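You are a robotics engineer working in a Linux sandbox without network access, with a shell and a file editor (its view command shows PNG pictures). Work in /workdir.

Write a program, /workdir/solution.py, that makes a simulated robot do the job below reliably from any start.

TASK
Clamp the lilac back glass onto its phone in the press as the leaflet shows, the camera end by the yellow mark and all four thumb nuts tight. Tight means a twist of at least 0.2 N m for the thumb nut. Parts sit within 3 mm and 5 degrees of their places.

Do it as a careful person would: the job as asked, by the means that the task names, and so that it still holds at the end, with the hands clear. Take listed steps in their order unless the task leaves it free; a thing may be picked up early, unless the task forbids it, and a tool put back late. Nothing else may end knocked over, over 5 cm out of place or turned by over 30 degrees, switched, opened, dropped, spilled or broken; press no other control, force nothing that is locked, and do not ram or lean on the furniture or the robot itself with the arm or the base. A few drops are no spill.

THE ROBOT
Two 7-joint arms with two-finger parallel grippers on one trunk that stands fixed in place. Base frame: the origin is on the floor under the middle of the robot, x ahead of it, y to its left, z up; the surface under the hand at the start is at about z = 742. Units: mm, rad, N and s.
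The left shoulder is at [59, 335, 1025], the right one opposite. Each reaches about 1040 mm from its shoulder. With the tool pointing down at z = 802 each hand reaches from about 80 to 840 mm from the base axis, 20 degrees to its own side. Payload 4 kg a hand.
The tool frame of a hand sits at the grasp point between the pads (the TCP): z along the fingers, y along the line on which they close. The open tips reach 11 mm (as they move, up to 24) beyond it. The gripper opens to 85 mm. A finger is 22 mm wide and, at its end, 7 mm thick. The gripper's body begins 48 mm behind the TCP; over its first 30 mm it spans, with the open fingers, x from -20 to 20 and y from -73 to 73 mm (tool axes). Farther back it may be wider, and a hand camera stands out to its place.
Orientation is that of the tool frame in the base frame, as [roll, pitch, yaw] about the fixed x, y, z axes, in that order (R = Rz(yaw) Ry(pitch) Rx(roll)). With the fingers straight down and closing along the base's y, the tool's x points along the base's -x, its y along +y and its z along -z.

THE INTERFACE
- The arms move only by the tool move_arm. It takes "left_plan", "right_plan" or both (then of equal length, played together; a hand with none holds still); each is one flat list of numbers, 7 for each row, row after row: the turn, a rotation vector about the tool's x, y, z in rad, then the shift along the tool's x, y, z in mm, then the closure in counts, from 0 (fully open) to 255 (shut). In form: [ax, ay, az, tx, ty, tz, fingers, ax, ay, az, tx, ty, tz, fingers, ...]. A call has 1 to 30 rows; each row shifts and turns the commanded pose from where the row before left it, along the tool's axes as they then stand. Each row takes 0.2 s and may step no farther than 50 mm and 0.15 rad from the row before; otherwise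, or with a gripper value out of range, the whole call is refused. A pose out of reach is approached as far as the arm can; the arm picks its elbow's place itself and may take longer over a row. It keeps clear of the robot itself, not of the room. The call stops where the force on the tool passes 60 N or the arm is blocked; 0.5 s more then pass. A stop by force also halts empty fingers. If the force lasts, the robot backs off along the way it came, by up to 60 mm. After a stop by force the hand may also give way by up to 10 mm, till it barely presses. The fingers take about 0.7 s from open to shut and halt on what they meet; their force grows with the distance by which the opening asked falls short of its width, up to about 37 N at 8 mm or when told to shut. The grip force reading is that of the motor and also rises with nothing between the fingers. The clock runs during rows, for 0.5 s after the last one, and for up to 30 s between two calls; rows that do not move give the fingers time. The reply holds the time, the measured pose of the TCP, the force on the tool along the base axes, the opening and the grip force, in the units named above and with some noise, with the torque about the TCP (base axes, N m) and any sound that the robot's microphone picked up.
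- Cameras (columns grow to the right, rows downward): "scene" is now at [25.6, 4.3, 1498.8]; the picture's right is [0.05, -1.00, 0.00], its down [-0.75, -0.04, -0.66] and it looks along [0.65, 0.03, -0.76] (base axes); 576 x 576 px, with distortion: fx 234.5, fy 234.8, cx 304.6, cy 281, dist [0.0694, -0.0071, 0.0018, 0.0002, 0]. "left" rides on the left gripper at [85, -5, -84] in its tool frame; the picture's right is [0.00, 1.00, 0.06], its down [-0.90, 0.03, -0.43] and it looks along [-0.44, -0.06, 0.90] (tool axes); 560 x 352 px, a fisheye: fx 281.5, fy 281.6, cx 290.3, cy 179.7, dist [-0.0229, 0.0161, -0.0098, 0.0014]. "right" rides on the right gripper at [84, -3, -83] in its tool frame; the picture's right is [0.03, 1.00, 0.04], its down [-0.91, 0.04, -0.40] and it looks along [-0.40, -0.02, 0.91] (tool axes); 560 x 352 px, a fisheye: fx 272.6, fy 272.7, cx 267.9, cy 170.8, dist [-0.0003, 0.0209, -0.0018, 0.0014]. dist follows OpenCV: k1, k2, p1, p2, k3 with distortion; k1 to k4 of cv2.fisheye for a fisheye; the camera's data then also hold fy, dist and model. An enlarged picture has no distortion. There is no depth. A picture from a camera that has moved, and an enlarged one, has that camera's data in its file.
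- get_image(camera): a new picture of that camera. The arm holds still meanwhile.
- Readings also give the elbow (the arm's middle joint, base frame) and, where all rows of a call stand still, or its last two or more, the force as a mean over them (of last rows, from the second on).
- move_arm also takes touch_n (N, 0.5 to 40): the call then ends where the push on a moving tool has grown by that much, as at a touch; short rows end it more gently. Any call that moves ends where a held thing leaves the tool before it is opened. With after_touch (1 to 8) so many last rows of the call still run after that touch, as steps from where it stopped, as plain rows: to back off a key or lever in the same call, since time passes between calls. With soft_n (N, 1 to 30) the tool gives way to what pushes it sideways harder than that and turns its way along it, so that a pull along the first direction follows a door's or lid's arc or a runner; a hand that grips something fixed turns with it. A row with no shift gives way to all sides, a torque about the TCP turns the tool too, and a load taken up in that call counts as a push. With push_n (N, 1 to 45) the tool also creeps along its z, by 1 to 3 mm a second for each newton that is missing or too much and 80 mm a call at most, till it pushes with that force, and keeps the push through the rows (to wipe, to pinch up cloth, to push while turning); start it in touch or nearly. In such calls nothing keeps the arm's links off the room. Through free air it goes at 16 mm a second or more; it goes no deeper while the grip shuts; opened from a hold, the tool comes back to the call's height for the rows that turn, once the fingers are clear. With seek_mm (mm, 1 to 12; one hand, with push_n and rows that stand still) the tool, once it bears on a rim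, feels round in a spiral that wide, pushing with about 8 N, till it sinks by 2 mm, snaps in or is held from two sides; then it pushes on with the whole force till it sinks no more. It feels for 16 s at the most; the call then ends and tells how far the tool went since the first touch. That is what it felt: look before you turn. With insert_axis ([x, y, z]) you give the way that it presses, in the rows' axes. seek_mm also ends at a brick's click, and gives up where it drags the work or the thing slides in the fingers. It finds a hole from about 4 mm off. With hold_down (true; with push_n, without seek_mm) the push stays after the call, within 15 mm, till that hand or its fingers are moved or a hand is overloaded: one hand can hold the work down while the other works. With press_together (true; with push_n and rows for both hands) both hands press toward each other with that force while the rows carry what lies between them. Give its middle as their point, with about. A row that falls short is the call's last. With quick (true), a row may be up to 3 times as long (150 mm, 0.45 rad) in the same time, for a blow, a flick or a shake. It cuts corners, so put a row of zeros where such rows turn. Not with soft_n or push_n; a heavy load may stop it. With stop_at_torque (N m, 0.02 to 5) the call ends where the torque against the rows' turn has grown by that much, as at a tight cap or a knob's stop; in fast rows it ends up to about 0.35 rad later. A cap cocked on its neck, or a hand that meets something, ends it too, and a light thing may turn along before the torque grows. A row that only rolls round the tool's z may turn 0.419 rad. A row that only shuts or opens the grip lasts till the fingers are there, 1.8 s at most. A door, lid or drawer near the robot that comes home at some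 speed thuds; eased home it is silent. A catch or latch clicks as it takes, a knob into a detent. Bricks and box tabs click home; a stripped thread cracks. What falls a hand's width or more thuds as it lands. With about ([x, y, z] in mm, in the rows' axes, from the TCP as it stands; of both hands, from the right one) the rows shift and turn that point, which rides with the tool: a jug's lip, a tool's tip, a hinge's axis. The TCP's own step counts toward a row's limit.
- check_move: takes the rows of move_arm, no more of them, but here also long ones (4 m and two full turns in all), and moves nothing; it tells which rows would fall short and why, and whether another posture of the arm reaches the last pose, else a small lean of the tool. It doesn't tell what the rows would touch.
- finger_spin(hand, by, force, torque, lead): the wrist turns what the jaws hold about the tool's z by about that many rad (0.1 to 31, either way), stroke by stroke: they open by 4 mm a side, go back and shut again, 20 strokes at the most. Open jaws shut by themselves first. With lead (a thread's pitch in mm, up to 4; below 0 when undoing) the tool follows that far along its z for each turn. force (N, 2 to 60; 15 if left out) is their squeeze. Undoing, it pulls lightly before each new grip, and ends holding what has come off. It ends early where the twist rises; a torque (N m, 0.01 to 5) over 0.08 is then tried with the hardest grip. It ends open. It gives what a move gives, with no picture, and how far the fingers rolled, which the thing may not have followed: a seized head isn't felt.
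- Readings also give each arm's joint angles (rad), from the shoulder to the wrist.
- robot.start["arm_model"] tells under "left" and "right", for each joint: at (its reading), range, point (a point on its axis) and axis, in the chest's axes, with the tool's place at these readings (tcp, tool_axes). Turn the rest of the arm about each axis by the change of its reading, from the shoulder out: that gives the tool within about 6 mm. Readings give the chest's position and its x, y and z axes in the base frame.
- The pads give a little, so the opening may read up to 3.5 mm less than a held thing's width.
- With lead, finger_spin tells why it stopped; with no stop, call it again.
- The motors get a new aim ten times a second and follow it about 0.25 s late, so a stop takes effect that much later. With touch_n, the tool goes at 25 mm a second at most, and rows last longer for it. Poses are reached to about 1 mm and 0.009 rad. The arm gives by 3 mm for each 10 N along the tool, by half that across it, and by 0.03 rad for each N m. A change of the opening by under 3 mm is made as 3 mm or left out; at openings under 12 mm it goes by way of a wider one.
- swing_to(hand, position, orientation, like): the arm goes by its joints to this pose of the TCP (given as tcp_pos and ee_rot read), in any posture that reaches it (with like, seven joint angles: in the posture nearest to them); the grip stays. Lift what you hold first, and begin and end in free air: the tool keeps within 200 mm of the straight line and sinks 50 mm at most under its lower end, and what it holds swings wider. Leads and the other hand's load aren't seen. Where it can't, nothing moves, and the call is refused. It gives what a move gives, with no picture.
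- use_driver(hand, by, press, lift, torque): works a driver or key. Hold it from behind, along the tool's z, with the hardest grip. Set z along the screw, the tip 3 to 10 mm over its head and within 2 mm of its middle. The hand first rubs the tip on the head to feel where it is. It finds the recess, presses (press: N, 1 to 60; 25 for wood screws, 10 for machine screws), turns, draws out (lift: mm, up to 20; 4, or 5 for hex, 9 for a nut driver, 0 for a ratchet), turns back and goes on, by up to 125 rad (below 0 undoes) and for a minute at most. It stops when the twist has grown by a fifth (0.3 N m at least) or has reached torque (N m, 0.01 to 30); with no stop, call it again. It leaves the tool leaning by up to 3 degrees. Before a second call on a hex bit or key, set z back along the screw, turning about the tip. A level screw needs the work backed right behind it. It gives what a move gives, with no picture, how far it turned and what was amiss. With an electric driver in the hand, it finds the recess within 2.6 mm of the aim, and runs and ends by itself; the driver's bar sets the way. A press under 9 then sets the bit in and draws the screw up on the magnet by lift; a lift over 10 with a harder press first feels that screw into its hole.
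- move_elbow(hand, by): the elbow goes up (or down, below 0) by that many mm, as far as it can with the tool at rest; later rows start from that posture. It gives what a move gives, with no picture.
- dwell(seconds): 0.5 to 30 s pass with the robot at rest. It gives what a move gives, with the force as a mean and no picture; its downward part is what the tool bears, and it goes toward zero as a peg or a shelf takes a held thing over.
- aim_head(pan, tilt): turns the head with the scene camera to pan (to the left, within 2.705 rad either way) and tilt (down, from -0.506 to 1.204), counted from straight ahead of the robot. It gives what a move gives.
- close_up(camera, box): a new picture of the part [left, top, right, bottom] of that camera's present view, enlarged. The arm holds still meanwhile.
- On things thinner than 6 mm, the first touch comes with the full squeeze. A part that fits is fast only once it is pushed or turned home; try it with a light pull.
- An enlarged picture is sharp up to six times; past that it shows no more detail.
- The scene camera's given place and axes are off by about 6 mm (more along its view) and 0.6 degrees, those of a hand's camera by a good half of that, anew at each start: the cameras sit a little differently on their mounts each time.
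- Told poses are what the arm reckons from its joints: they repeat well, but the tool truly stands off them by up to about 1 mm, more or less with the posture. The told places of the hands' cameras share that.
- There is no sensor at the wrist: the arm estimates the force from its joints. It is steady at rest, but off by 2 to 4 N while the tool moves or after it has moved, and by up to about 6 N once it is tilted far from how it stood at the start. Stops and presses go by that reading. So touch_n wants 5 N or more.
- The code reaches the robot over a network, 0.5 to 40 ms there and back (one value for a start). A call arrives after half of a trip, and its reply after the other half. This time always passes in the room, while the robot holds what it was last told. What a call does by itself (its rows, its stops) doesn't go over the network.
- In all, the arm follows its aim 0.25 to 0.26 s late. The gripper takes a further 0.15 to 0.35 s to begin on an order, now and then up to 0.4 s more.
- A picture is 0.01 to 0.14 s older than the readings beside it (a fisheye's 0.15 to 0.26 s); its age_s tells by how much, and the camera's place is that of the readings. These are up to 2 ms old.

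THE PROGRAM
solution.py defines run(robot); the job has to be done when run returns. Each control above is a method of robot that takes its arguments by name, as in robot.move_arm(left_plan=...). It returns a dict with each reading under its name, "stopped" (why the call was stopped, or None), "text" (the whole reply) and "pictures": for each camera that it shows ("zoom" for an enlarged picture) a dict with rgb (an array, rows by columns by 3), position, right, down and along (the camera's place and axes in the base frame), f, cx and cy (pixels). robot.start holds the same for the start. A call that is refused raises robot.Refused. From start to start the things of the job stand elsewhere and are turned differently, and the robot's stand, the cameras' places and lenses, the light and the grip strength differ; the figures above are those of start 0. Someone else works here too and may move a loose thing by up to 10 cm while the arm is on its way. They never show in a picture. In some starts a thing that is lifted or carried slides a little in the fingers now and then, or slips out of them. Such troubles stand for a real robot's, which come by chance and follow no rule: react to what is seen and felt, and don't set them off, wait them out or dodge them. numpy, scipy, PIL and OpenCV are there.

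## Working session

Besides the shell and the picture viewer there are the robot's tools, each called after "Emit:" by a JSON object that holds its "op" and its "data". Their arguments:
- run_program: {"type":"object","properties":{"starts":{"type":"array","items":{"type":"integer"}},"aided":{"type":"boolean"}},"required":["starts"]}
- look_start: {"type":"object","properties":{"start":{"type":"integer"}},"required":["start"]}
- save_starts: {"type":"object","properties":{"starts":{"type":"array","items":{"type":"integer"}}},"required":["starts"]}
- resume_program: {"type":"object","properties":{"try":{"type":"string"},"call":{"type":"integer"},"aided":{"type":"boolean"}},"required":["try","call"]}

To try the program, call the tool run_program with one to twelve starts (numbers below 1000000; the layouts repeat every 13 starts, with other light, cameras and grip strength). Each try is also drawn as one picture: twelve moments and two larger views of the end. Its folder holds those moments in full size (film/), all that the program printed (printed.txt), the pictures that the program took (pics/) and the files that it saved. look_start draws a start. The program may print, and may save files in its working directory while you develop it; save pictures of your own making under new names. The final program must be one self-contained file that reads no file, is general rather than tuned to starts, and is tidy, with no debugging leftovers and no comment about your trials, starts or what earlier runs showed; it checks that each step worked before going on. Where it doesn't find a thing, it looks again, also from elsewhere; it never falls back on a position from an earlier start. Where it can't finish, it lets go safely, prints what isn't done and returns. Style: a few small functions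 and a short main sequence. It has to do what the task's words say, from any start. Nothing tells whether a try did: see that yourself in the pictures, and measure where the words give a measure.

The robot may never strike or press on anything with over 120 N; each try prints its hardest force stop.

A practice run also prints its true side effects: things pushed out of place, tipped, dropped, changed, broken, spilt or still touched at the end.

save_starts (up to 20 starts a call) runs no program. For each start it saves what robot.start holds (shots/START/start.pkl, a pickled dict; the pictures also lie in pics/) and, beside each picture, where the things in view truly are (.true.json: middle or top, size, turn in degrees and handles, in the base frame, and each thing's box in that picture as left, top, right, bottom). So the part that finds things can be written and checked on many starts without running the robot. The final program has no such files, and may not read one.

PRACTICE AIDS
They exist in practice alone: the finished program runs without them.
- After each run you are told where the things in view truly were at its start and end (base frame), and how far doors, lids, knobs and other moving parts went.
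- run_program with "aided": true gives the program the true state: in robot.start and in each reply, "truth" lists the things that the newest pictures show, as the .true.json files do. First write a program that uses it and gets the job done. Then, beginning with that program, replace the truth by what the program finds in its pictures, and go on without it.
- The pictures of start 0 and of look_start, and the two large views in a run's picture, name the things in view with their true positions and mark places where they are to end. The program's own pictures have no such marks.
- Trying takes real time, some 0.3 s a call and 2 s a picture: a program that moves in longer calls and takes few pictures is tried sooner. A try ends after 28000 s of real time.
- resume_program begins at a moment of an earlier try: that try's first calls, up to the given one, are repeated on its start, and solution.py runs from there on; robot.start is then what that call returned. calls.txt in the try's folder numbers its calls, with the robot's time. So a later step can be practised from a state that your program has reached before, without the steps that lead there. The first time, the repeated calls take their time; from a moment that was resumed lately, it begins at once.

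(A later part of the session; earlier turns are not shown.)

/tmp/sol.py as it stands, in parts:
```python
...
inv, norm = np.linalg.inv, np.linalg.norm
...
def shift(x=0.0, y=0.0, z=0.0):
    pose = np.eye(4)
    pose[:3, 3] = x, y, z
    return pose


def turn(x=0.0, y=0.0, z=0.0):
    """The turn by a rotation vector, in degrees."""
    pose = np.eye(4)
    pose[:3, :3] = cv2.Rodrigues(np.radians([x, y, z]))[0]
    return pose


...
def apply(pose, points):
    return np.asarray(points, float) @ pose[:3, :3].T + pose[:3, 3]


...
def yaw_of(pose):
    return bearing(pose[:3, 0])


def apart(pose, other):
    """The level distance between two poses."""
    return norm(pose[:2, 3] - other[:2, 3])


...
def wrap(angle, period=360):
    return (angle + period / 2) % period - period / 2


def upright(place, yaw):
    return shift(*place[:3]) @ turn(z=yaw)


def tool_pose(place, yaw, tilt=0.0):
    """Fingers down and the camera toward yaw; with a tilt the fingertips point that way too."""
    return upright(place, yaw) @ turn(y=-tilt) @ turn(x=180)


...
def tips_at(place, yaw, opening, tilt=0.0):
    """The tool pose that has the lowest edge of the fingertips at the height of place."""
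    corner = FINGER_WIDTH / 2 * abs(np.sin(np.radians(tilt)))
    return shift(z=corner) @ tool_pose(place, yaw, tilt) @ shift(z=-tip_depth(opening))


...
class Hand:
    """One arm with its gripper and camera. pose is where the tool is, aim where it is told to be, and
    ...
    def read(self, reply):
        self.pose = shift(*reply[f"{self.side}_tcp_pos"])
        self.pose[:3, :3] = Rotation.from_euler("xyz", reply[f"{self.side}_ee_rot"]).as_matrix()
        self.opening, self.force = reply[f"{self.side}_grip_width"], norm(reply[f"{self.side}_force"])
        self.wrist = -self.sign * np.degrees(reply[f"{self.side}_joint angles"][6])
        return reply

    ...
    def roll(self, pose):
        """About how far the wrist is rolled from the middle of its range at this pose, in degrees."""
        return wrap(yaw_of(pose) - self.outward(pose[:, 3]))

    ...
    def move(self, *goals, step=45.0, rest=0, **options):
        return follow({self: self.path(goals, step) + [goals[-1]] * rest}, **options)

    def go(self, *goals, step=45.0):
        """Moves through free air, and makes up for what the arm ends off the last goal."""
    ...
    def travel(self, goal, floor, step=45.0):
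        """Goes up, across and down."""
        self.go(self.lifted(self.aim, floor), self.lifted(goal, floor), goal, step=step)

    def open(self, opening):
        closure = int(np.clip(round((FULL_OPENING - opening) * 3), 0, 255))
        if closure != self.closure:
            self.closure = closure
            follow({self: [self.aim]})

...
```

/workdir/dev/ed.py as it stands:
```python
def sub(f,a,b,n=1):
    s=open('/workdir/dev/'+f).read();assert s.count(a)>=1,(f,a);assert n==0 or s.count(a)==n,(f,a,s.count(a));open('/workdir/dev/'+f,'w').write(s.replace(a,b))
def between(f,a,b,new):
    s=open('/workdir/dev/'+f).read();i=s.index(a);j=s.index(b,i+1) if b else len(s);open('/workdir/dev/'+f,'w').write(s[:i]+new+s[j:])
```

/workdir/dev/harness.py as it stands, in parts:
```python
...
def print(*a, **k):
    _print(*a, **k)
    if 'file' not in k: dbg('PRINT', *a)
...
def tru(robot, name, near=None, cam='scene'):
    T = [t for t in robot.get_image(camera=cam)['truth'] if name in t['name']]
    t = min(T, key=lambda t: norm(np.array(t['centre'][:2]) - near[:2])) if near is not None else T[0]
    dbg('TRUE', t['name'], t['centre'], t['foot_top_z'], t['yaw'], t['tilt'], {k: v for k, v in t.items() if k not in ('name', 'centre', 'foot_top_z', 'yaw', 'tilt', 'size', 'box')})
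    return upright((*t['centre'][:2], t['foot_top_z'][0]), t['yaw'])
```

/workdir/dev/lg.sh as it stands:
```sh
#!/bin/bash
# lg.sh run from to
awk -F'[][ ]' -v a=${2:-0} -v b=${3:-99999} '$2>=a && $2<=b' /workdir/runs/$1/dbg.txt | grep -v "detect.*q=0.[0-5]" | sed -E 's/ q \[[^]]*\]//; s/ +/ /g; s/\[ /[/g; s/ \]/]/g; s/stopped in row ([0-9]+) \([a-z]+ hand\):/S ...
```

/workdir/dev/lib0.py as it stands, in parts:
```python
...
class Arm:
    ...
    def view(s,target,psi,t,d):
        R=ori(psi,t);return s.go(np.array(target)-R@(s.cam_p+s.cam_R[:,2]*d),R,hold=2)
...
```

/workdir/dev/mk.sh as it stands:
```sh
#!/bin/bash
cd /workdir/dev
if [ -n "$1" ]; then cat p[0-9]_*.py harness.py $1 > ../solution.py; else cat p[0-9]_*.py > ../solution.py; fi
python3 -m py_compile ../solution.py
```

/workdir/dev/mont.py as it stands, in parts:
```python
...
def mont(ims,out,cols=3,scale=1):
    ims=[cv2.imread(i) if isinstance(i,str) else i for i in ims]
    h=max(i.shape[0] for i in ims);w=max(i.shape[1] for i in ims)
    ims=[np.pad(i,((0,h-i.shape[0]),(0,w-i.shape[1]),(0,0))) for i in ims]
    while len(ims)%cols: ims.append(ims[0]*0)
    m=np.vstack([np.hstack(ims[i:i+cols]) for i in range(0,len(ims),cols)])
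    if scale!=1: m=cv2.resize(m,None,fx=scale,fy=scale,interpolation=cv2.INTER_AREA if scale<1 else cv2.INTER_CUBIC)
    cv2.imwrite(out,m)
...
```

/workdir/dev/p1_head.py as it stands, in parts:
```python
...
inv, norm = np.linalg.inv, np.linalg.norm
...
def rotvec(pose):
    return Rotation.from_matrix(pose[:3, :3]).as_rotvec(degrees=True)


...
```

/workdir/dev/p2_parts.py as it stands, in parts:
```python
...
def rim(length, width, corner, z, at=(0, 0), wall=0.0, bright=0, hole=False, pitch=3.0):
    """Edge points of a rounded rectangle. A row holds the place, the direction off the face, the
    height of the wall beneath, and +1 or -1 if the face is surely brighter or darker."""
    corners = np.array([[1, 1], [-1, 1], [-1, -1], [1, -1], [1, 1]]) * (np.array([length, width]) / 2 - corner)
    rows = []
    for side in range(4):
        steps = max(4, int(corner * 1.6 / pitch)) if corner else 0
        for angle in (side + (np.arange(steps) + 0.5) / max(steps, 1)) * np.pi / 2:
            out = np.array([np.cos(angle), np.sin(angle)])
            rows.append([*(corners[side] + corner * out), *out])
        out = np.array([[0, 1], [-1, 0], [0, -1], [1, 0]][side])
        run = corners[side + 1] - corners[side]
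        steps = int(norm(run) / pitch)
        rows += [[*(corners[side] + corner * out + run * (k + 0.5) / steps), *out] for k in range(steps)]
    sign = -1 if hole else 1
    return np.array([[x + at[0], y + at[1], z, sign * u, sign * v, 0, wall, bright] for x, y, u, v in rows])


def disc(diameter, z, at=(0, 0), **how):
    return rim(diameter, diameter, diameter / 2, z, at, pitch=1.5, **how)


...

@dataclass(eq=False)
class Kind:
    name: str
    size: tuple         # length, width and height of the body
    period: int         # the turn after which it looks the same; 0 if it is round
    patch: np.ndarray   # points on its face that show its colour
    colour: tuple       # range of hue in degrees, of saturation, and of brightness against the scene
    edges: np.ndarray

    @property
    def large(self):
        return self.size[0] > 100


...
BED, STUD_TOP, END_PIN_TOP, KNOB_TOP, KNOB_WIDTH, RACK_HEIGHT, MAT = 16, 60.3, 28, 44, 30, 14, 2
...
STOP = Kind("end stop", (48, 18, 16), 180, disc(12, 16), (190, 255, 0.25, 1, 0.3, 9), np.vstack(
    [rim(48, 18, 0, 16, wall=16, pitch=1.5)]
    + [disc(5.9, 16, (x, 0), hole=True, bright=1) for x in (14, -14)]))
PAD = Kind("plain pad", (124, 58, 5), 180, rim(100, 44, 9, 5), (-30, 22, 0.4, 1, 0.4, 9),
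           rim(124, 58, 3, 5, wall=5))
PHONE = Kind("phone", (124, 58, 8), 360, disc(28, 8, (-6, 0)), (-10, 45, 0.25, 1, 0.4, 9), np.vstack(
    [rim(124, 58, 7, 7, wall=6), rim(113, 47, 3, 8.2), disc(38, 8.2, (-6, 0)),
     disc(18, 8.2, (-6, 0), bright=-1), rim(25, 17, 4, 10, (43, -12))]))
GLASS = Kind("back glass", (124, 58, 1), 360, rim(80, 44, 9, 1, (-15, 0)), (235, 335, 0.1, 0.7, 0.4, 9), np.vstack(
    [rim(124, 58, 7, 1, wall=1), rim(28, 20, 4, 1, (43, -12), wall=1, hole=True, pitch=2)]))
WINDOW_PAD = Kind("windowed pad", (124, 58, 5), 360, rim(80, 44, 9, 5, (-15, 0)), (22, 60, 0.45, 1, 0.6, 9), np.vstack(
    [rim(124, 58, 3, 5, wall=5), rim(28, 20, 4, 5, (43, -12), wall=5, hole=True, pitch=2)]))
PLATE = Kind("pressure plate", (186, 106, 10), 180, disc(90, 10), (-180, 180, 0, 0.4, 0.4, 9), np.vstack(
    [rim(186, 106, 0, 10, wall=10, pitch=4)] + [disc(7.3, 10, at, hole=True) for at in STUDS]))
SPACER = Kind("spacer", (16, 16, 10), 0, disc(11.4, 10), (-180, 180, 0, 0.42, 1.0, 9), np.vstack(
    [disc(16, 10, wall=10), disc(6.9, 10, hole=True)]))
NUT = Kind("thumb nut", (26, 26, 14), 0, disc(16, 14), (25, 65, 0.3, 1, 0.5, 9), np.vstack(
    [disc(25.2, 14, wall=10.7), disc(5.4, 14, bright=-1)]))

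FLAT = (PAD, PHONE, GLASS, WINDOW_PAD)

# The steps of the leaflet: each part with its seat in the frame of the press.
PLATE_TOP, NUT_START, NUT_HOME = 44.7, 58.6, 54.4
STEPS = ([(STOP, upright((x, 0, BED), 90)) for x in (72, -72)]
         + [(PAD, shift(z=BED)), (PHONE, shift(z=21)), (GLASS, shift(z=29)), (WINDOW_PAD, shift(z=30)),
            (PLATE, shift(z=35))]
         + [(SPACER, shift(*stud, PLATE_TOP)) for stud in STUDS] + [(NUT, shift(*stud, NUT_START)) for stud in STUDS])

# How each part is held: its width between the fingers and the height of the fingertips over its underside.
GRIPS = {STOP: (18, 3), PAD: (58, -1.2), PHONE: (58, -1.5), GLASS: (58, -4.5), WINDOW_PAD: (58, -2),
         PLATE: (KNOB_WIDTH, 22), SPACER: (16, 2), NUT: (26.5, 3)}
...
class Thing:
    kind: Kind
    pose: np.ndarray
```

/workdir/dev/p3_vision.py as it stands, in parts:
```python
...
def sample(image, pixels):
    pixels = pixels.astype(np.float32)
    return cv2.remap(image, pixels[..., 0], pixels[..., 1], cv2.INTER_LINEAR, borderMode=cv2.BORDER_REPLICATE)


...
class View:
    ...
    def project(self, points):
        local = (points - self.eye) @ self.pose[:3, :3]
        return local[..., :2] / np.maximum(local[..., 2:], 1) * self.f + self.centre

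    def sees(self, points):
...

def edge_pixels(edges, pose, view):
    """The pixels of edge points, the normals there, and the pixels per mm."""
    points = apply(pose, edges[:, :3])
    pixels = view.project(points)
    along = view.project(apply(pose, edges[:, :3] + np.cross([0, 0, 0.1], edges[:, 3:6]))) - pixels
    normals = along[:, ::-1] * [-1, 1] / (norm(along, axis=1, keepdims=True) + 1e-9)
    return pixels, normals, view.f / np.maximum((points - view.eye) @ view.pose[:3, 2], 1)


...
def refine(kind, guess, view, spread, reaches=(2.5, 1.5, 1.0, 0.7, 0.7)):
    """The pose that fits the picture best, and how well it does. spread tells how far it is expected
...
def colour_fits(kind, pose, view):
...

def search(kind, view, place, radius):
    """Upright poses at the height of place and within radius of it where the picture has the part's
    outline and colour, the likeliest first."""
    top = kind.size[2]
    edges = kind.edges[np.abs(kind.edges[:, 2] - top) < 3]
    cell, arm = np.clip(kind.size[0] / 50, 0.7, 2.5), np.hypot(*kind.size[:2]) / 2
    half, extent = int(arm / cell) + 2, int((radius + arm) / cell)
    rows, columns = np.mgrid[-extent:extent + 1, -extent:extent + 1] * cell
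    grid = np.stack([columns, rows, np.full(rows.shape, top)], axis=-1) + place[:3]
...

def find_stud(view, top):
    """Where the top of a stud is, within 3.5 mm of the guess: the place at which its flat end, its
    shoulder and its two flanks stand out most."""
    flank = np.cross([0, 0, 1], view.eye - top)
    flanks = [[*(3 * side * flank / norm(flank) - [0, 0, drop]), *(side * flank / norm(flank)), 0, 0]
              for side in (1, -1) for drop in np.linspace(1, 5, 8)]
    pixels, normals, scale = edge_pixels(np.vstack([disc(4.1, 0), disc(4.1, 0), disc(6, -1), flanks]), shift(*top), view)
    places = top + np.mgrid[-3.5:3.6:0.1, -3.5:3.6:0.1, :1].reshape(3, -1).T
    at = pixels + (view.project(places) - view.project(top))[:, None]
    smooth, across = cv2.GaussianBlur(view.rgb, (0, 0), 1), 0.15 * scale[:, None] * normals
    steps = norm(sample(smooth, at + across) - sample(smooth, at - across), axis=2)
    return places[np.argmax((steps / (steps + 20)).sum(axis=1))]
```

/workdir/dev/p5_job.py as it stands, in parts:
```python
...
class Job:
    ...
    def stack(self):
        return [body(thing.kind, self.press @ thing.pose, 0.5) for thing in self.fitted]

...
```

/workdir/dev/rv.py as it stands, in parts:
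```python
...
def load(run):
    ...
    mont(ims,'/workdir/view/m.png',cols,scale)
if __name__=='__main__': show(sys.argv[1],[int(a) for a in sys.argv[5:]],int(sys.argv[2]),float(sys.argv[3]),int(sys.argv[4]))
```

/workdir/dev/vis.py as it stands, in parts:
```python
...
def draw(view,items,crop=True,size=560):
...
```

View /workdir/view/m.png

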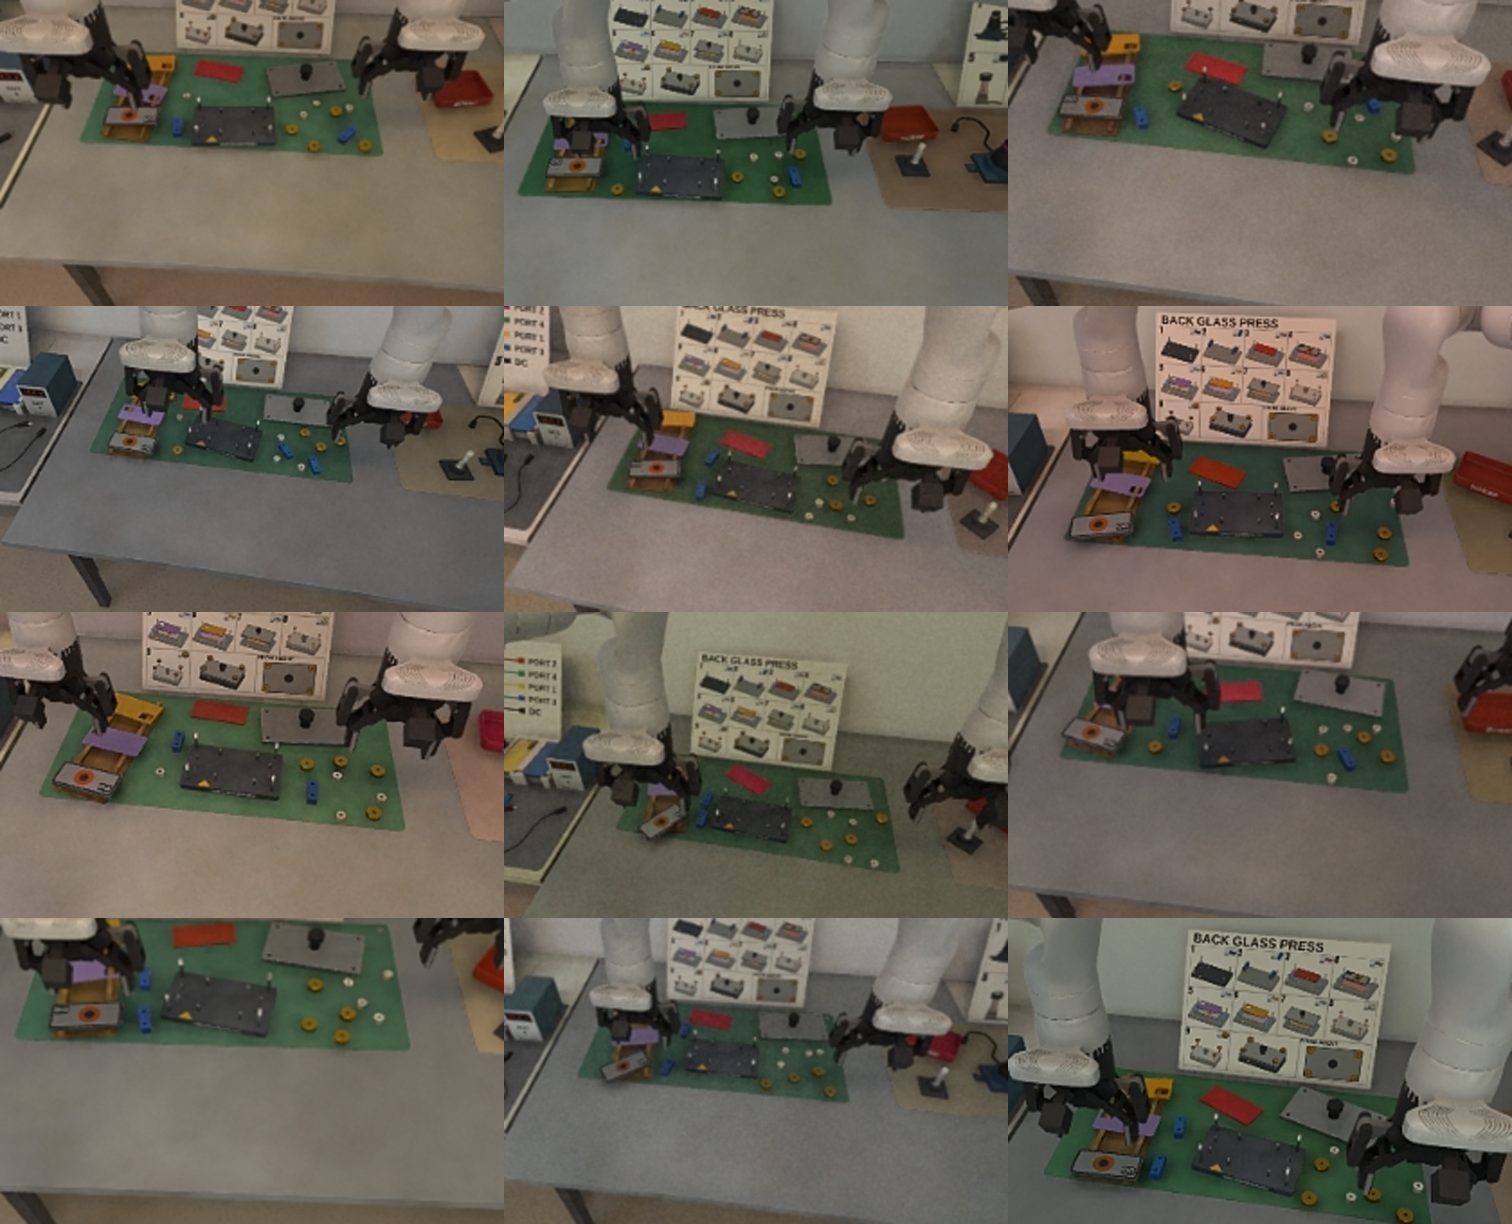

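```bash
cd /workdir/dev && cat > e11.py <<'E'
def dev(robot):
    h=Hand(robot,'left')
    h.go(tool_pose((700,300,900),0))
    p=tru(robot,'glass',cam='left');table=p[2,3]-16
    g=upright(p[:,3],wrap(yaw_of(p)+90,180)-90)@tips_at((0,0,-4.5),0,58)
    h.open(72);h.travel(shift(z=25)@g,850);h.move(g,step=4,touch_n=9);h.open(49);h.move(shift(z=30)@h.aim,step=10)
    h.go(tips_at((480,200,table+20),-90,58));h.open(75);h.move(shift(z=60)@h.aim)
    for x,op,push,dyaw in ((-28,41,6,90),(-10,62,6,90),(-10,62,3,-60),(0,85,6,60),(0,85,12,-60)):
        p=tru(robot,'glass',cam='left');p[2,3]=table
        pr=tips_at((x,0,1),90,op);pr=min(pr,pr@turn(z=180),key=lambda q:abs(h.roll(p@turn(z=dyaw/2)@q)))
        h.open(op);h.travel(shift(z=12)@p@pr,table+40);h.move(shift(z=-3)@p@pr,step=3,touch_n=6)
        h.move(h.aim,h.aim,h.aim@turn(z=-dyaw),step=6,push_n=push);h.move(shift(z=70)@h.aim)
    # pinch on the bare table, fingertips pressed down
    p=tru(robot,'glass',cam='left');p[2,3]=table
    pr=tips_at((0,0,0),0,66);pr=min(pr,pr@turn(z=180),key=lambda q:abs(h.roll(p@q)))
    h.open(66);h.travel(shift(z=12)@p@pr,table+40);h.move(shift(z=-3)@p@pr,step=3,touch_n=6)
    h.move(h.aim,h.aim,h.aim@turn(z=60),step=6,push_n=4);h.move(shift(z=70)@h.aim)
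    p=tru(robot,'glass',cam='left')
E
./mk.sh e11.py; nproc
```

```text
2
```

Emit:
{"op": "run_program", "data": {"starts": [2], "aided": true}}

```text
start 2: the program ran to its end; ended at 80 s after 51 calls; force stops 0; side effects: none; picture: runs/024_start2/film.png
truly, at the start (base frame, mm): press base middle [704.0, 83.0, 781.0], turned -107.0 degrees; plain silicone pad middle [827.0, 133.0, 753.0], turned -104.0 degrees; freshly glued phone middle [659.0, 350.0, 770.0], turned -84.0 degrees; lilac back glass middle [753.0, 355.0, 765.0], turned 105.0 degrees; windowed silicone pad middle [846.0, 369.0, 767.0], turned 106.0 degrees; pressure plate middle [873.0, -56.0, 773.0], turned -88.0 degrees; end stop middle [657.0, 252.0, 759.0], turned -64.0 degrees; end stop middle [776.0, -183.0, 759.0], turned 114.0 degrees; nylon spacer middle [623.0, -146.0, 756.0], turned -97.0 degrees; nylon spacer middle [696.0, -225.0, 756.0], turned -93.0 degrees; nylon spacer middle [728.0, -160.0, 756.0], turned -88.0 degrees; nylon spacer middle [743.0, -64.0, 756.0], turned -85.0 degrees; thumb nut middle [751.0, 205.0, 758.0], turned -84.0 degrees; thumb nut middle [670.0, -105.0, 758.0], turned -91.0 degrees; thumb nut middle [644.0, -208.0, 758.0], turned -89.0 degrees; thumb nut middle [729.0, -119.0, 758.0], turned -120.0 degrees
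truly, at the end (base frame, mm): press base middle [704.0, 83.0, 781.0], turned -107.0 degrees; plain silicone pad middle [827.0, 133.0, 753.0], turned -104.0 degrees; freshly glued phone middle [659.0, 350.0, 770.0], turned -84.0 degrees; lilac back glass middle [472.0, 166.0, 749.0], turned 150.0 degrees; windowed silicone pad middle [846.0, 369.0, 767.0], turned 106.0 degrees; pressure plate middle [873.0, -56.0, 773.0], turned -88.0 degrees; end stop middle [657.0, 252.0, 759.0], turned -64.0 degrees; end stop middle [776.0, -183.0, 759.0], turned 114.0 degrees; nylon spacer middle [623.0, -146.0, 756.0], turned -97.0 degrees; nylon spacer middle [696.0, -225.0, 756.0], turned -93.0 degrees; nylon spacer middle [728.0, -160.0, 756.0], turned -88.0 degrees; nylon spacer middle [743.0, -64.0, 756.0], turned -85.0 degrees; thumb nut middle [751.0, 205.0, 758.0], turned -84.0 degrees; thumb nut middle [670.0, -105.0, 758.0], turned -91.0 degrees; thumb nut middle [644.0, -208.0, 758.0], turned -89.0 degrees; thumb nut middle [729.0, -119.0, 758.0], turned -120.0 degrees
real 72
```

```bash
cd /workdir/dev && ./lg.sh 024_start2 1 72 150 | grep "TRUE\|push_n"
```

```text
[3 6s] TRUE lilac back glass [753.0,355.0,765.0] [765.0,766.0] 105.0 0 {}
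[12 20s] TRUE lilac back glass [481.0,199.0,749.0] [749.0,750.0] 90.0 0 {}
[16 29s] l [482. 170.5 772.1] [179.9 0.2 89.7] w 40.8 1.3 F [-2.7,-0.3,7.1] Tz -0.21 {'push_n': 6}
[18 30s] TRUE lilac back glass [459.0,177.0,749.0] [749.0,750.0] 137.0 0 {}
[23 44s] l [467.4 169.9 768.4] [180. -0.2 -42.9] w 62.1 0.9 F [-0.9,0.9,3.4] Tz 0.02 {'push_n': 6}
[25 45s] TRUE lilac back glass [463.0,159.0,749.0] [749.0,750.0] -165.0 0 {}
[29 52s] l [472.7 162.7 768.3] [180. 0. -134.9] w 62.1 0.2 F [-1.6,-0.2,4.1] Tz -0.04 {'push_n': 3}
[31 52s] TRUE lilac back glass [465.0,171.0,749.0] [749.0,750.0] 176.0 0 {}
[36 61s] l [466.7 170.8 760.8] [-179.9 -0.2 -33.9] w 85.1 1.9 F [0.1,-0.2,5.3] Tz -0.09 {'push_n': 6}
[38 62s] TRUE lilac back glass [468.0,168.0,749.0] [749.0,750.0] -134.0 0 {}
[42 68s] l [470.3 167.5 760.2] [-179.9 0.3 -103.6] w 85.6 3.0 F [0.7,-0.2,11.8] Tz 0.14 {'push_n': 12}
[44 70s] TRUE lilac back glass [470.0,170.0,749.0] [749.0,750.0] 171.0 0 {}
[49 79s] l [470.9 169.7 767.3] [179.9 -0.1 -69.] w 65.9 0.8 F [1.4,1.0,3.3] Tz 0.1 {'push_n': 4}
[51 80s] TRUE lilac back glass [472.0,166.0,749.0] [749.0,750.0] 150.0 0 {}
```

```bash
cd /workdir/dev && python3 - <<'E'
import pickle,glob,collections
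exec(open('p1_head.py').read())
np.set_printoptions(suppress=True,linewidth=170,precision=1)
D=collections.defaultdict(list)
for f in sorted(glob.glob('/workdir/runs/0[12]*/log.pkl')):
    for e in pickle.load(open(f,'rb')):
        if e[0]=='fit' and e[2]['by'] in('seen_in_place','inspect') and e[2]['q']>.5:
            d=inv(e[2]['guess'])@e[2]['pose'];D[e[2]['kind']].append(np.r_[d[:3,3],rotvec(d),e[2]['q']*10])
for k,v in D.items(): v=np.array(v);print(k,len(v),'min',v.min(0),'max',v.max(0))
E
grep -h "fing" ../runs/022_start2/dbg.txt | grep "^\[[0-9]* [0-9]*s\] {" | cut -c1-220 | head -12; grep -h "\. fing" ../runs/022_start2/dbg.txt | tail -2 | cut -c1-500; grep -h "\. fing" ../runs/022_start5/dbg.txt | tail -1 | cut -c1-500
```

```text
end stop 28 min [-0.7 -0.5 -0.5 -0.3  0.2 -0.6  9.1] max [0.8 0.7 0.3 0.2 1.3 1.1 9.9]
plain pad 8 min [-1.2 -0.7 -1.1 -0.2 -0.4 -0.2  9.5] max [ 0.7  1.  -0.3  0.   0.9  0.1 10. ]
phone 8 min [-0.1 -1.1 -1.1 -0.7 -0.6 -0.1  9.2] max [ 0.5  0.7 -0.4 -0.1 -0.2  0.2  9.7]
back glass 16 min [-1.1 -1.4 -1.1 -7.3 -2.6 -1.4  6.8] max [0.5 0.1 2.1 0.2 1.6 1.  9.8]
windowed pad 9 min [-0.9 -0.5 -3.3 -1.4 -3.1 -0.5  5.1] max [0.7 0.6 0.7 0.2 0.3 0.3 9.8]
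pressure plate 4 min [-1.4 -0.4 -1.3 -1.3 -0.1 -0.7  5.7] max [ 0.4  1.8 -0.7  0.   0.3  0.   8.7]
spacer 8 min [-0.5 -0.8 -0.1 -0.1 -0.  -0.   7.3] max [0.8 0.2 0.2 0.2 0.2 0.  9.3]
thumb nut 24 min [-1.4 -1.2 -1.2 -0.5 -1.1 -0.   7.5] max [0.7 1.1 2.  0.5 0.5 0.  9.9]
[517 1131s] {'stopped': None, 't': 1131.1, 'fingers rolled': 16.232, 'strokes': 6}
[518 1193s] {'stopped': 'the twist at the wrist rose to the torque asked for', 't': 1193.1, 'fingers rolled': 6.283, 'strokes': 7}
[528 1268s] {'stopped': 'it turns too hard, or the strokes slip, at about 0.33 N m', 't': 1267.7, 'fingers rolled': 10.786, 'strokes': 6}
[537 1343s] {'stopped': None, 't': 1342.7, 'fingers rolled': 16.057, 'strokes': 6}
[538 1368s] {'stopped': 'the twist at the wrist rose to the torque asked for', 't': 1368.4, 'fingers rolled': 1.187, 'strokes': 2}
[548 1445s] {'stopped': None, 't': 1444.6, 'fingers rolled': 16.232, 'strokes': 6}
[549 1466s] {'stopped': 'the twist at the wrist rose to the torque asked for', 't': 1466.5, 'fingers rolled': 0.367, 'strokes': 2}
[548 1445s]   . fing r [454.8 -70.1 830. ] [ 179.6    0.4 -176.9] w 38.7 0.0 F [0.8, -0.6, 0.9] Tz 0.05 q [ 0.8 -0.7  0.9 -3.1] {'hand': 'right', 'by': 20, 'lead': 1, 'torque': 0.35} fingers rolled: 16.232 strokes: 6
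[549 1466s]   . fing r [454.9 -70.4 830.4] [-179.7   -0.3  -35.4] w 38.7 0.0 F [1.3, -0.3, 1.2] Tz 0.02 q [ 0.2 -0.2  0.8 -1.1] {'hand': 'right', 'by': 20, 'lead': 1, 'torque': 0.35} fingers rolled: 0.367 strokes: 2 stopped: the twist at the wrist rose to the torque asked for
[494 1374s]   . fing r [455.8 -84.3 812.5] [179.9  -0.3 -24.8] w 38.9 0.1 F [-0.4, -0.2, 0.2] Tz -0.05 q [ 0.2 -0.1  0.7 -0.9] {'hand': 'right', 'by': 20, 'lead': 1, 'torque': 0.35} fingers rolled: 0.192 strokes: 2 stopped: the twist at the wrist rose to the torque asked for
```

```bash
cd /workdir/dev && mkdir -p old && cp p[0-9]_*.py old/ && python3 - <<'E'
from ed import *
# ---------------- parts
f='p2_parts.py'
sub(f,'''A row holds the place, the direction off the face, the
    height of the wall beneath, and +1 or -1 if the face is surely brighter or darker."""''','''A row holds the place, the level direction off the face, the
    edge's climb, the height of the wall beneath, and +1 or -1 if the face is surely brighter or darker."""''')
sub(f,'''@dataclass(eq=False)
class Kind:''','''def wheel(diameter, ends, z, flanks=8):
    """Edge points of a cylinder that lies along x at height z: the upper halves of its ends, and its flanks."""
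    radius = diameter / 2
    return np.array([[x, radius * np.cos(angle), z + radius * np.sin(angle), -np.sin(angle), 0, np.cos(angle), 0, 0]
                     for x in ends for angle in np.linspace(0.2, np.pi - 0.2, int(diameter) + 2)]
                    + [[x, side * radius, z, 0, side, 0, 0, 0]
                       for side in (1, -1) for x in np.linspace(ends[0] + 0.8, ends[-1] - 0.8, flanks)])


@dataclass(eq=False)
class Kind:''')
sub(f,'''    edges: np.ndarray

''','''    edges: np.ndarray
    toppled: bool = False

''')
sub(f,'''FLAT = (PAD, PHONE, GLASS, WINDOW_PAD)
''','''FLAT = (PAD, PHONE, GLASS, WINDOW_PAD)

# The small parts as they may lie after a fall. The top of a part that lies on its side faces +x.
TOPPLED = {
    STOP: [Kind(STOP.name, (16, 48, 18), 180, disc(10, 18), STOP.colour, rim(16, 48, 0, 18, wall=18, pitch=1.5), True)],
    SPACER: [Kind(SPACER.name, (10, 16, 16), 180, disc(5, 16), (-180, 180, 0, 0.42, 0.8, 9), wheel(16, (-5, 5), 8), True)],
    NUT: [Kind(NUT.name, (14, 26, 26), 360, disc(7, 26, (1.7, 0)), (20, 65, 0.3, 1, 0.2, 9), np.vstack(
        [wheel(25.4, (-3.7, 7), 13), wheel(13, (-7,), 13, 0), wheel(5.4, (7, 7), 13, 0)]), True),
        Kind(NUT.name, NUT.size, 0, disc(19, 10.7), NUT.colour, np.vstack(
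            [disc(25.2, 10.7, wall=10.7), disc(13, 14), disc(13, 14), disc(6, 14)]), True)]}
''')
between(f,"# How each part is held","@dataclass(eq=False)\nclass Thing",'''# How high over its underside the fingertips hold each part.
TIPS = {STOP: 3, PAD: -1.2, PHONE: -1.5, GLASS: -4.5, WINDOW_PAD: -2, PLATE: 22, SPACER: 2, NUT: 3}


def family(kind):
    """A part in all the ways that it may lie."""
    standing = next(other for other, _ in STEPS if other.name == kind.name)
    return [standing] + TOPPLED.get(standing, [])


''')
sub(f,'''    kind: Kind
    pose: np.ndarray
''','''    kind: Kind
    pose: np.ndarray


class Load(Thing):
    """A thing between the fingers, in the tool's frame."""

    @property
    def crosswise(self):
        return bool(self.kind.period) and not self.kind.large and abs(self.pose[1, 0]) > 0.7

    @property
    def width(self):
        return KNOB_WIDTH if self.kind is PLATE else self.kind.size[0 if self.crosswise else 1]

    @property
    def wide(self):
        """The opening with which the fingers pass it."""
        return self.width + (14 if self.kind.large else 9)
''')
# ---------------- vision
f='p3_vision.py'
sub(f,'''def edge_pixels(edges, pose, view):''','''def onward(edges):
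    """The points a little farther along the edges."""
    return edges[:, :3] + edges[:, [4, 3, 5]] * [-0.1, 0.1, 0.1]


def edge_pixels(edges, pose, view):''')
sub(f,"edges[:, :3] + np.cross([0, 0, 0.1], edges[:, 3:6])","onward(edges)")
between(f,"def search(","def find_stud",'''def line_field(view, grid, cell):
    """The picture's edges over a level grid of points, as complex numbers of twice their direction."""
    blur = max(0.6, 0.5 * cell * view.f / norm(view.eye - grid.mean(axis=(0, 1))))
    flat = sample(cv2.GaussianBlur(view.rgb, (0, 0), blur), view.project(grid))
    flat = 2 * flat - flat.mean(axis=2, keepdims=True)
    slope = cv2.Sobel(flat, cv2.CV_32F, 1, 0) + 1j * cv2.Sobel(flat, cv2.CV_32F, 0, 1)
    return -(slope ** 2).sum(axis=2) / ((np.abs(slope) ** 2).sum(axis=2) + 70 ** 2) * view.sees(grid)


def search(kind, view, place, radius, tips):
    """Scores and poses, at the height of place and within radius of it, where the picture has the
    outline and colour of the part when it is tipped in one of these ways. The likeliest come first."""
    top = np.array([0, 0, kind.size[2] * (0.75 if kind.toppled else 1)])
    edges, ray = kind.edges[kind.toppled | (np.abs(kind.edges[:, 2] - top[2]) < 3)], place + top - view.eye
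    cell, arm = np.clip(kind.size[0] / 50, 0.7, 2.5), np.hypot(*kind.size[:2]) / 2
    extent = int((radius + arm) / cell)
    rows, columns = np.mgrid[-extent:extent + 1, -extent:extent + 1] * cell
    grid = np.stack([columns, rows, 0 * rows], axis=-1) + place
    lines = line_field(view, grid + top, cell)
    turns = [turn(z=yaw) @ tip for tip in tips for yaw in np.arange(0, kind.period or 1, np.degrees(1.5 * cell / arm))]
    best, choice = np.zeros(rows.shape, np.float32), np.zeros(rows.shape, int)
    for index, pose in enumerate(turns):
        points = apply(pose, [edges[:, :3], onward(edges)]) - top
        at, ahead = (points - points[..., 2:] * ray / ray[2]) @ [1, 1j, 0] / cell
        half = int(np.abs(at).max()) + 1
        stencil = np.zeros((2 * half + 1, 2 * half + 1), np.complex64)
        np.add.at(stencil, (np.rint(at.imag).astype(int) + half, np.rint(at.real).astype(int) + half),
                  np.exp(2j * np.angle(ahead - at)) / len(edges))
        score = sum(cv2.filter2D(part(lines).astype(np.float32), -1, part(stencil).copy(),
                                 borderType=cv2.BORDER_CONSTANT) for part in (np.real, np.imag))
        choice[score > best] = index
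        best = np.maximum(best, score)
    peaks = (best == cv2.dilate(best, np.ones((9, 9)))) & (best > 0.3) & (np.hypot(rows, columns) <= radius)
    guesses = [(best[at], shift(*grid[at]) @ turns[choice[at]]) for at in zip(*np.nonzero(peaks))]
    return [guess for guess in ranked(guesses)[:40] if colour_fits(kind, guess[1], view)][:3 if kind.large else 8]


def ranked(scored):
    return sorted(scored, key=lambda entry: -entry[0])


def candidates(kind, view, places, radius, depth, slant):
    """The fits that are good enough, each as its score and the thing."""
    tips = [turn()] + [turn(x=25), turn(x=-25), turn(y=18), turn(y=-18)] * bool(slant and max(kind.size) > 30)
    spread = (8, 8, depth, slant, slant, 5 * bool(kind.period))
    reaches = (6, 5, 4) * bool(slant and kind.large) + (4, 2.5, 1.5, 1, 0.7)
    for _, guess in ranked(guess for place in places for guess in search(kind, view, place, radius, tips))[:60]:
        pose, score = refine(kind, guess, view, spread, reaches)
        if score > (0.76 if kind in FLAT else 0.62):
            yield score, Thing(kind, pose)


def detect(kinds, view, place, radius, depth, offsets=((0, 0, 0),), slant=0):
    """All things of these kinds, the nearest to place first. They are sought within radius of these
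    offsets from place, and may lie about depth off that height and lean by about slant."""
    places, found = place[:3] + np.array(offsets), []
    for _, thing in ranked(fit for kind in kinds for fit in candidates(kind, view, places, radius, depth, slant)):
        if all(apart(thing.pose, other.pose) > 0.8 * kinds[0].size[1] for other in found):
            found.append(thing)
    return sorted(found, key=lambda thing: apart(thing.pose, shift(*place[:3])))


''')
E
cat > t1.py <<'E'
exec(open('/workdir/dev/rv.py').read().replace("__name__=='__main__'","0"))
views,fits=load('023_start0');ims=[]
for n,v in views.items():
    c=v.eye+v.pose[:3,2]*(750-v.eye[2])/v.pose[2,2]
    t=min(v.truth,key=lambda t:norm(np.array(t['centre'])-c));k=[k for k in (NUT,SPACER,STOP) if k.name in t['name']][0]
    if k is STOP and len(ims)>4: continue
    p=np.array([*t['centre'][:2],742.+2*(k is STOP)]);out=[]
    for q in family(k):
        F=[refine(q,g,v,(8,8,3,0,0,5*bool(q.period)),(4,2.5,1.5,1,.7)) for s,g in search(q,v,p,25,[turn()])]
        F=sorted(F,key=lambda f:-f[1]);out.append((F[0][1] if F else 0,q,F[0][0] if F else None))
        print(n,k.name,t['tilt'],q.size,q.toppled,[(round(f[1],2),round(yaw_of(f[0]))) for f in F[:3]])
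    b=max(out,key=lambda o:o[0]);ims.append(draw(v,[b[1:]]))
mont(ims,'/workdir/view/m.png',4,.6)
E
python3 t1.py
```

```text
3 thumb nut 90 (26, 26, 14) False [(np.float64(0.44), 0)]
3 thumb nut 90 (14, 26, 26) True [(np.float64(0.6), 91)]
3 thumb nut 90 (26, 26, 14) True []
5 thumb nut 180 (26, 26, 14) False [(np.float64(0.67), 0)]
5 thumb nut 180 (14, 26, 26) True [(np.float64(0.46), 118)]
5 thumb nut 180 (26, 26, 14) True [(np.float64(0.56), 0)]
7 thumb nut 90 (26, 26, 14) False [(np.float64(0.46), 0)]
7 thumb nut 90 (14, 26, 26) True [(np.float64(0.69), 95)]
7 thumb nut 90 (26, 26, 14) True [(np.float64(0.37), 0)]
9 thumb nut 0 (26, 26, 14) False [(np.float64(0.86), 0)]
9 thumb nut 0 (14, 26, 26) True [(np.float64(0.35), 106)]
9 thumb nut 0 (26, 26, 14) True [(np.float64(0.4), 0)]
12 thumb nut 0 (26, 26, 14) False []
12 thumb nut 0 (14, 26, 26) True []
12 thumb nut 0 (26, 26, 14) True []Traceback (most recent call last):
  File "/workdir/dev/t1.py", line 12, in <module>
    b=max(out,key=lambda o:o[0]);ims.append(draw(v,[b[1:]]))
                                            ~~~~^^^^^^^^^^^
  File "<string>", line 8, in draw
  File "<string>", line 50, in apply
TypeError: 'NoneType' object is not subscriptable
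```

View /workdir/view/m.png

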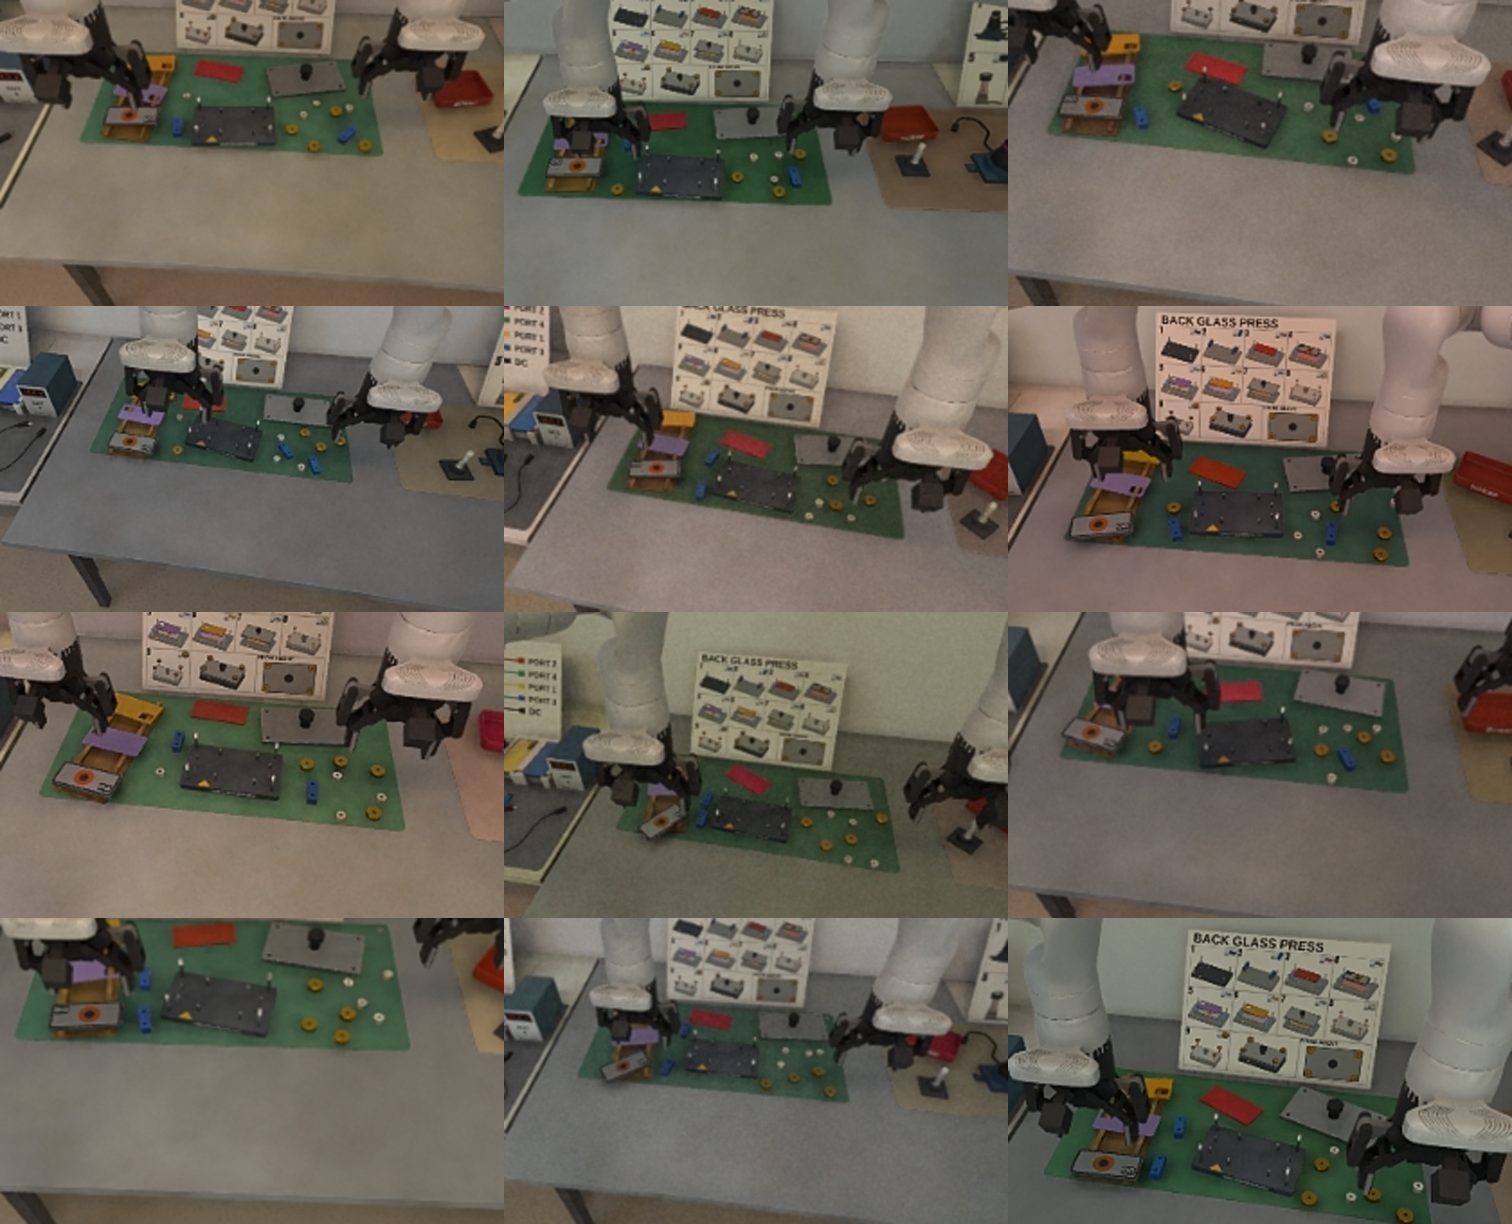

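```bash
cd /workdir/dev && cat > t2.py <<'E'
exec(open('/workdir/dev/rv.py').read().replace("__name__=='__main__'","0"))
views,fits=load('023_start0');R=[]
def kinds(h,d,b):
    return (Kind(NUT.name, (14, 26, 26), 360, disc(7, 26, (1.7, 0)), (20, 65, 0.3, 1, 0.2, 9), np.vstack([wheel(25.4, (h-7, 7), 13), wheel(d, (-7,), 13, 0), wheel(5.4, (7, 7), 13, 0)]), True),
        Kind(NUT.name, NUT.size, 0, disc(19, 14-h), NUT.colour, np.vstack([disc(25.2, 14-h, wall=14-h), disc(d, 14), disc(d, 14), disc(b, 14)]), True))
def go(h,d,b):
    L,U=kinds(h,d,b)
    return [(v,k,*refine(k,g,v,(8,8,2,0,0,5*bool(k.period)),(4,2.5,1.5,1,.7))) for v,k,g in ((views[3],L,upright((471,-254,742),-90)),(views[5],U,upright((470,-260,742),0)),(views[7],L,upright((471,-254,742),90)))]
for h in (3,4,5,6):
    print(h,[(d,[round(float(r[3]),2) for r in go(h,d,6.2)]) for d in (11,12,13,14)])
mont([draw(v,[(k,p)]) for v,k,p,q in go(5,12,6.2)],'/workdir/view/m.png',3,.75)
E
python3 t2.py
```

```text
3 [(11, [0.58, 0.15, 0.63]), (12, [0.59, 0.2, 0.58]), (13, [0.55, 0.24, 0.63]), (14, [0.68, 0.21, 0.68])]
4 [(11, [0.74, 0.16, 0.67]), (12, [0.66, 0.25, 0.7]), (13, [0.71, 0.24, 0.76]), (14, [0.83, 0.24, 0.81])]
5 [(11, [0.74, 0.18, 0.88]), (12, [0.79, 0.23, 0.87]), (13, [0.73, 0.23, 0.88]), (14, [0.83, 0.67, 0.8])]
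6 [(11, [0.74, 0.47, 0.78]), (12, [0.24, 0.24, 0.66]), (13, [0.31, 0.26, 0.65]), (14, [0.31, 0.63, 0.67])]
```

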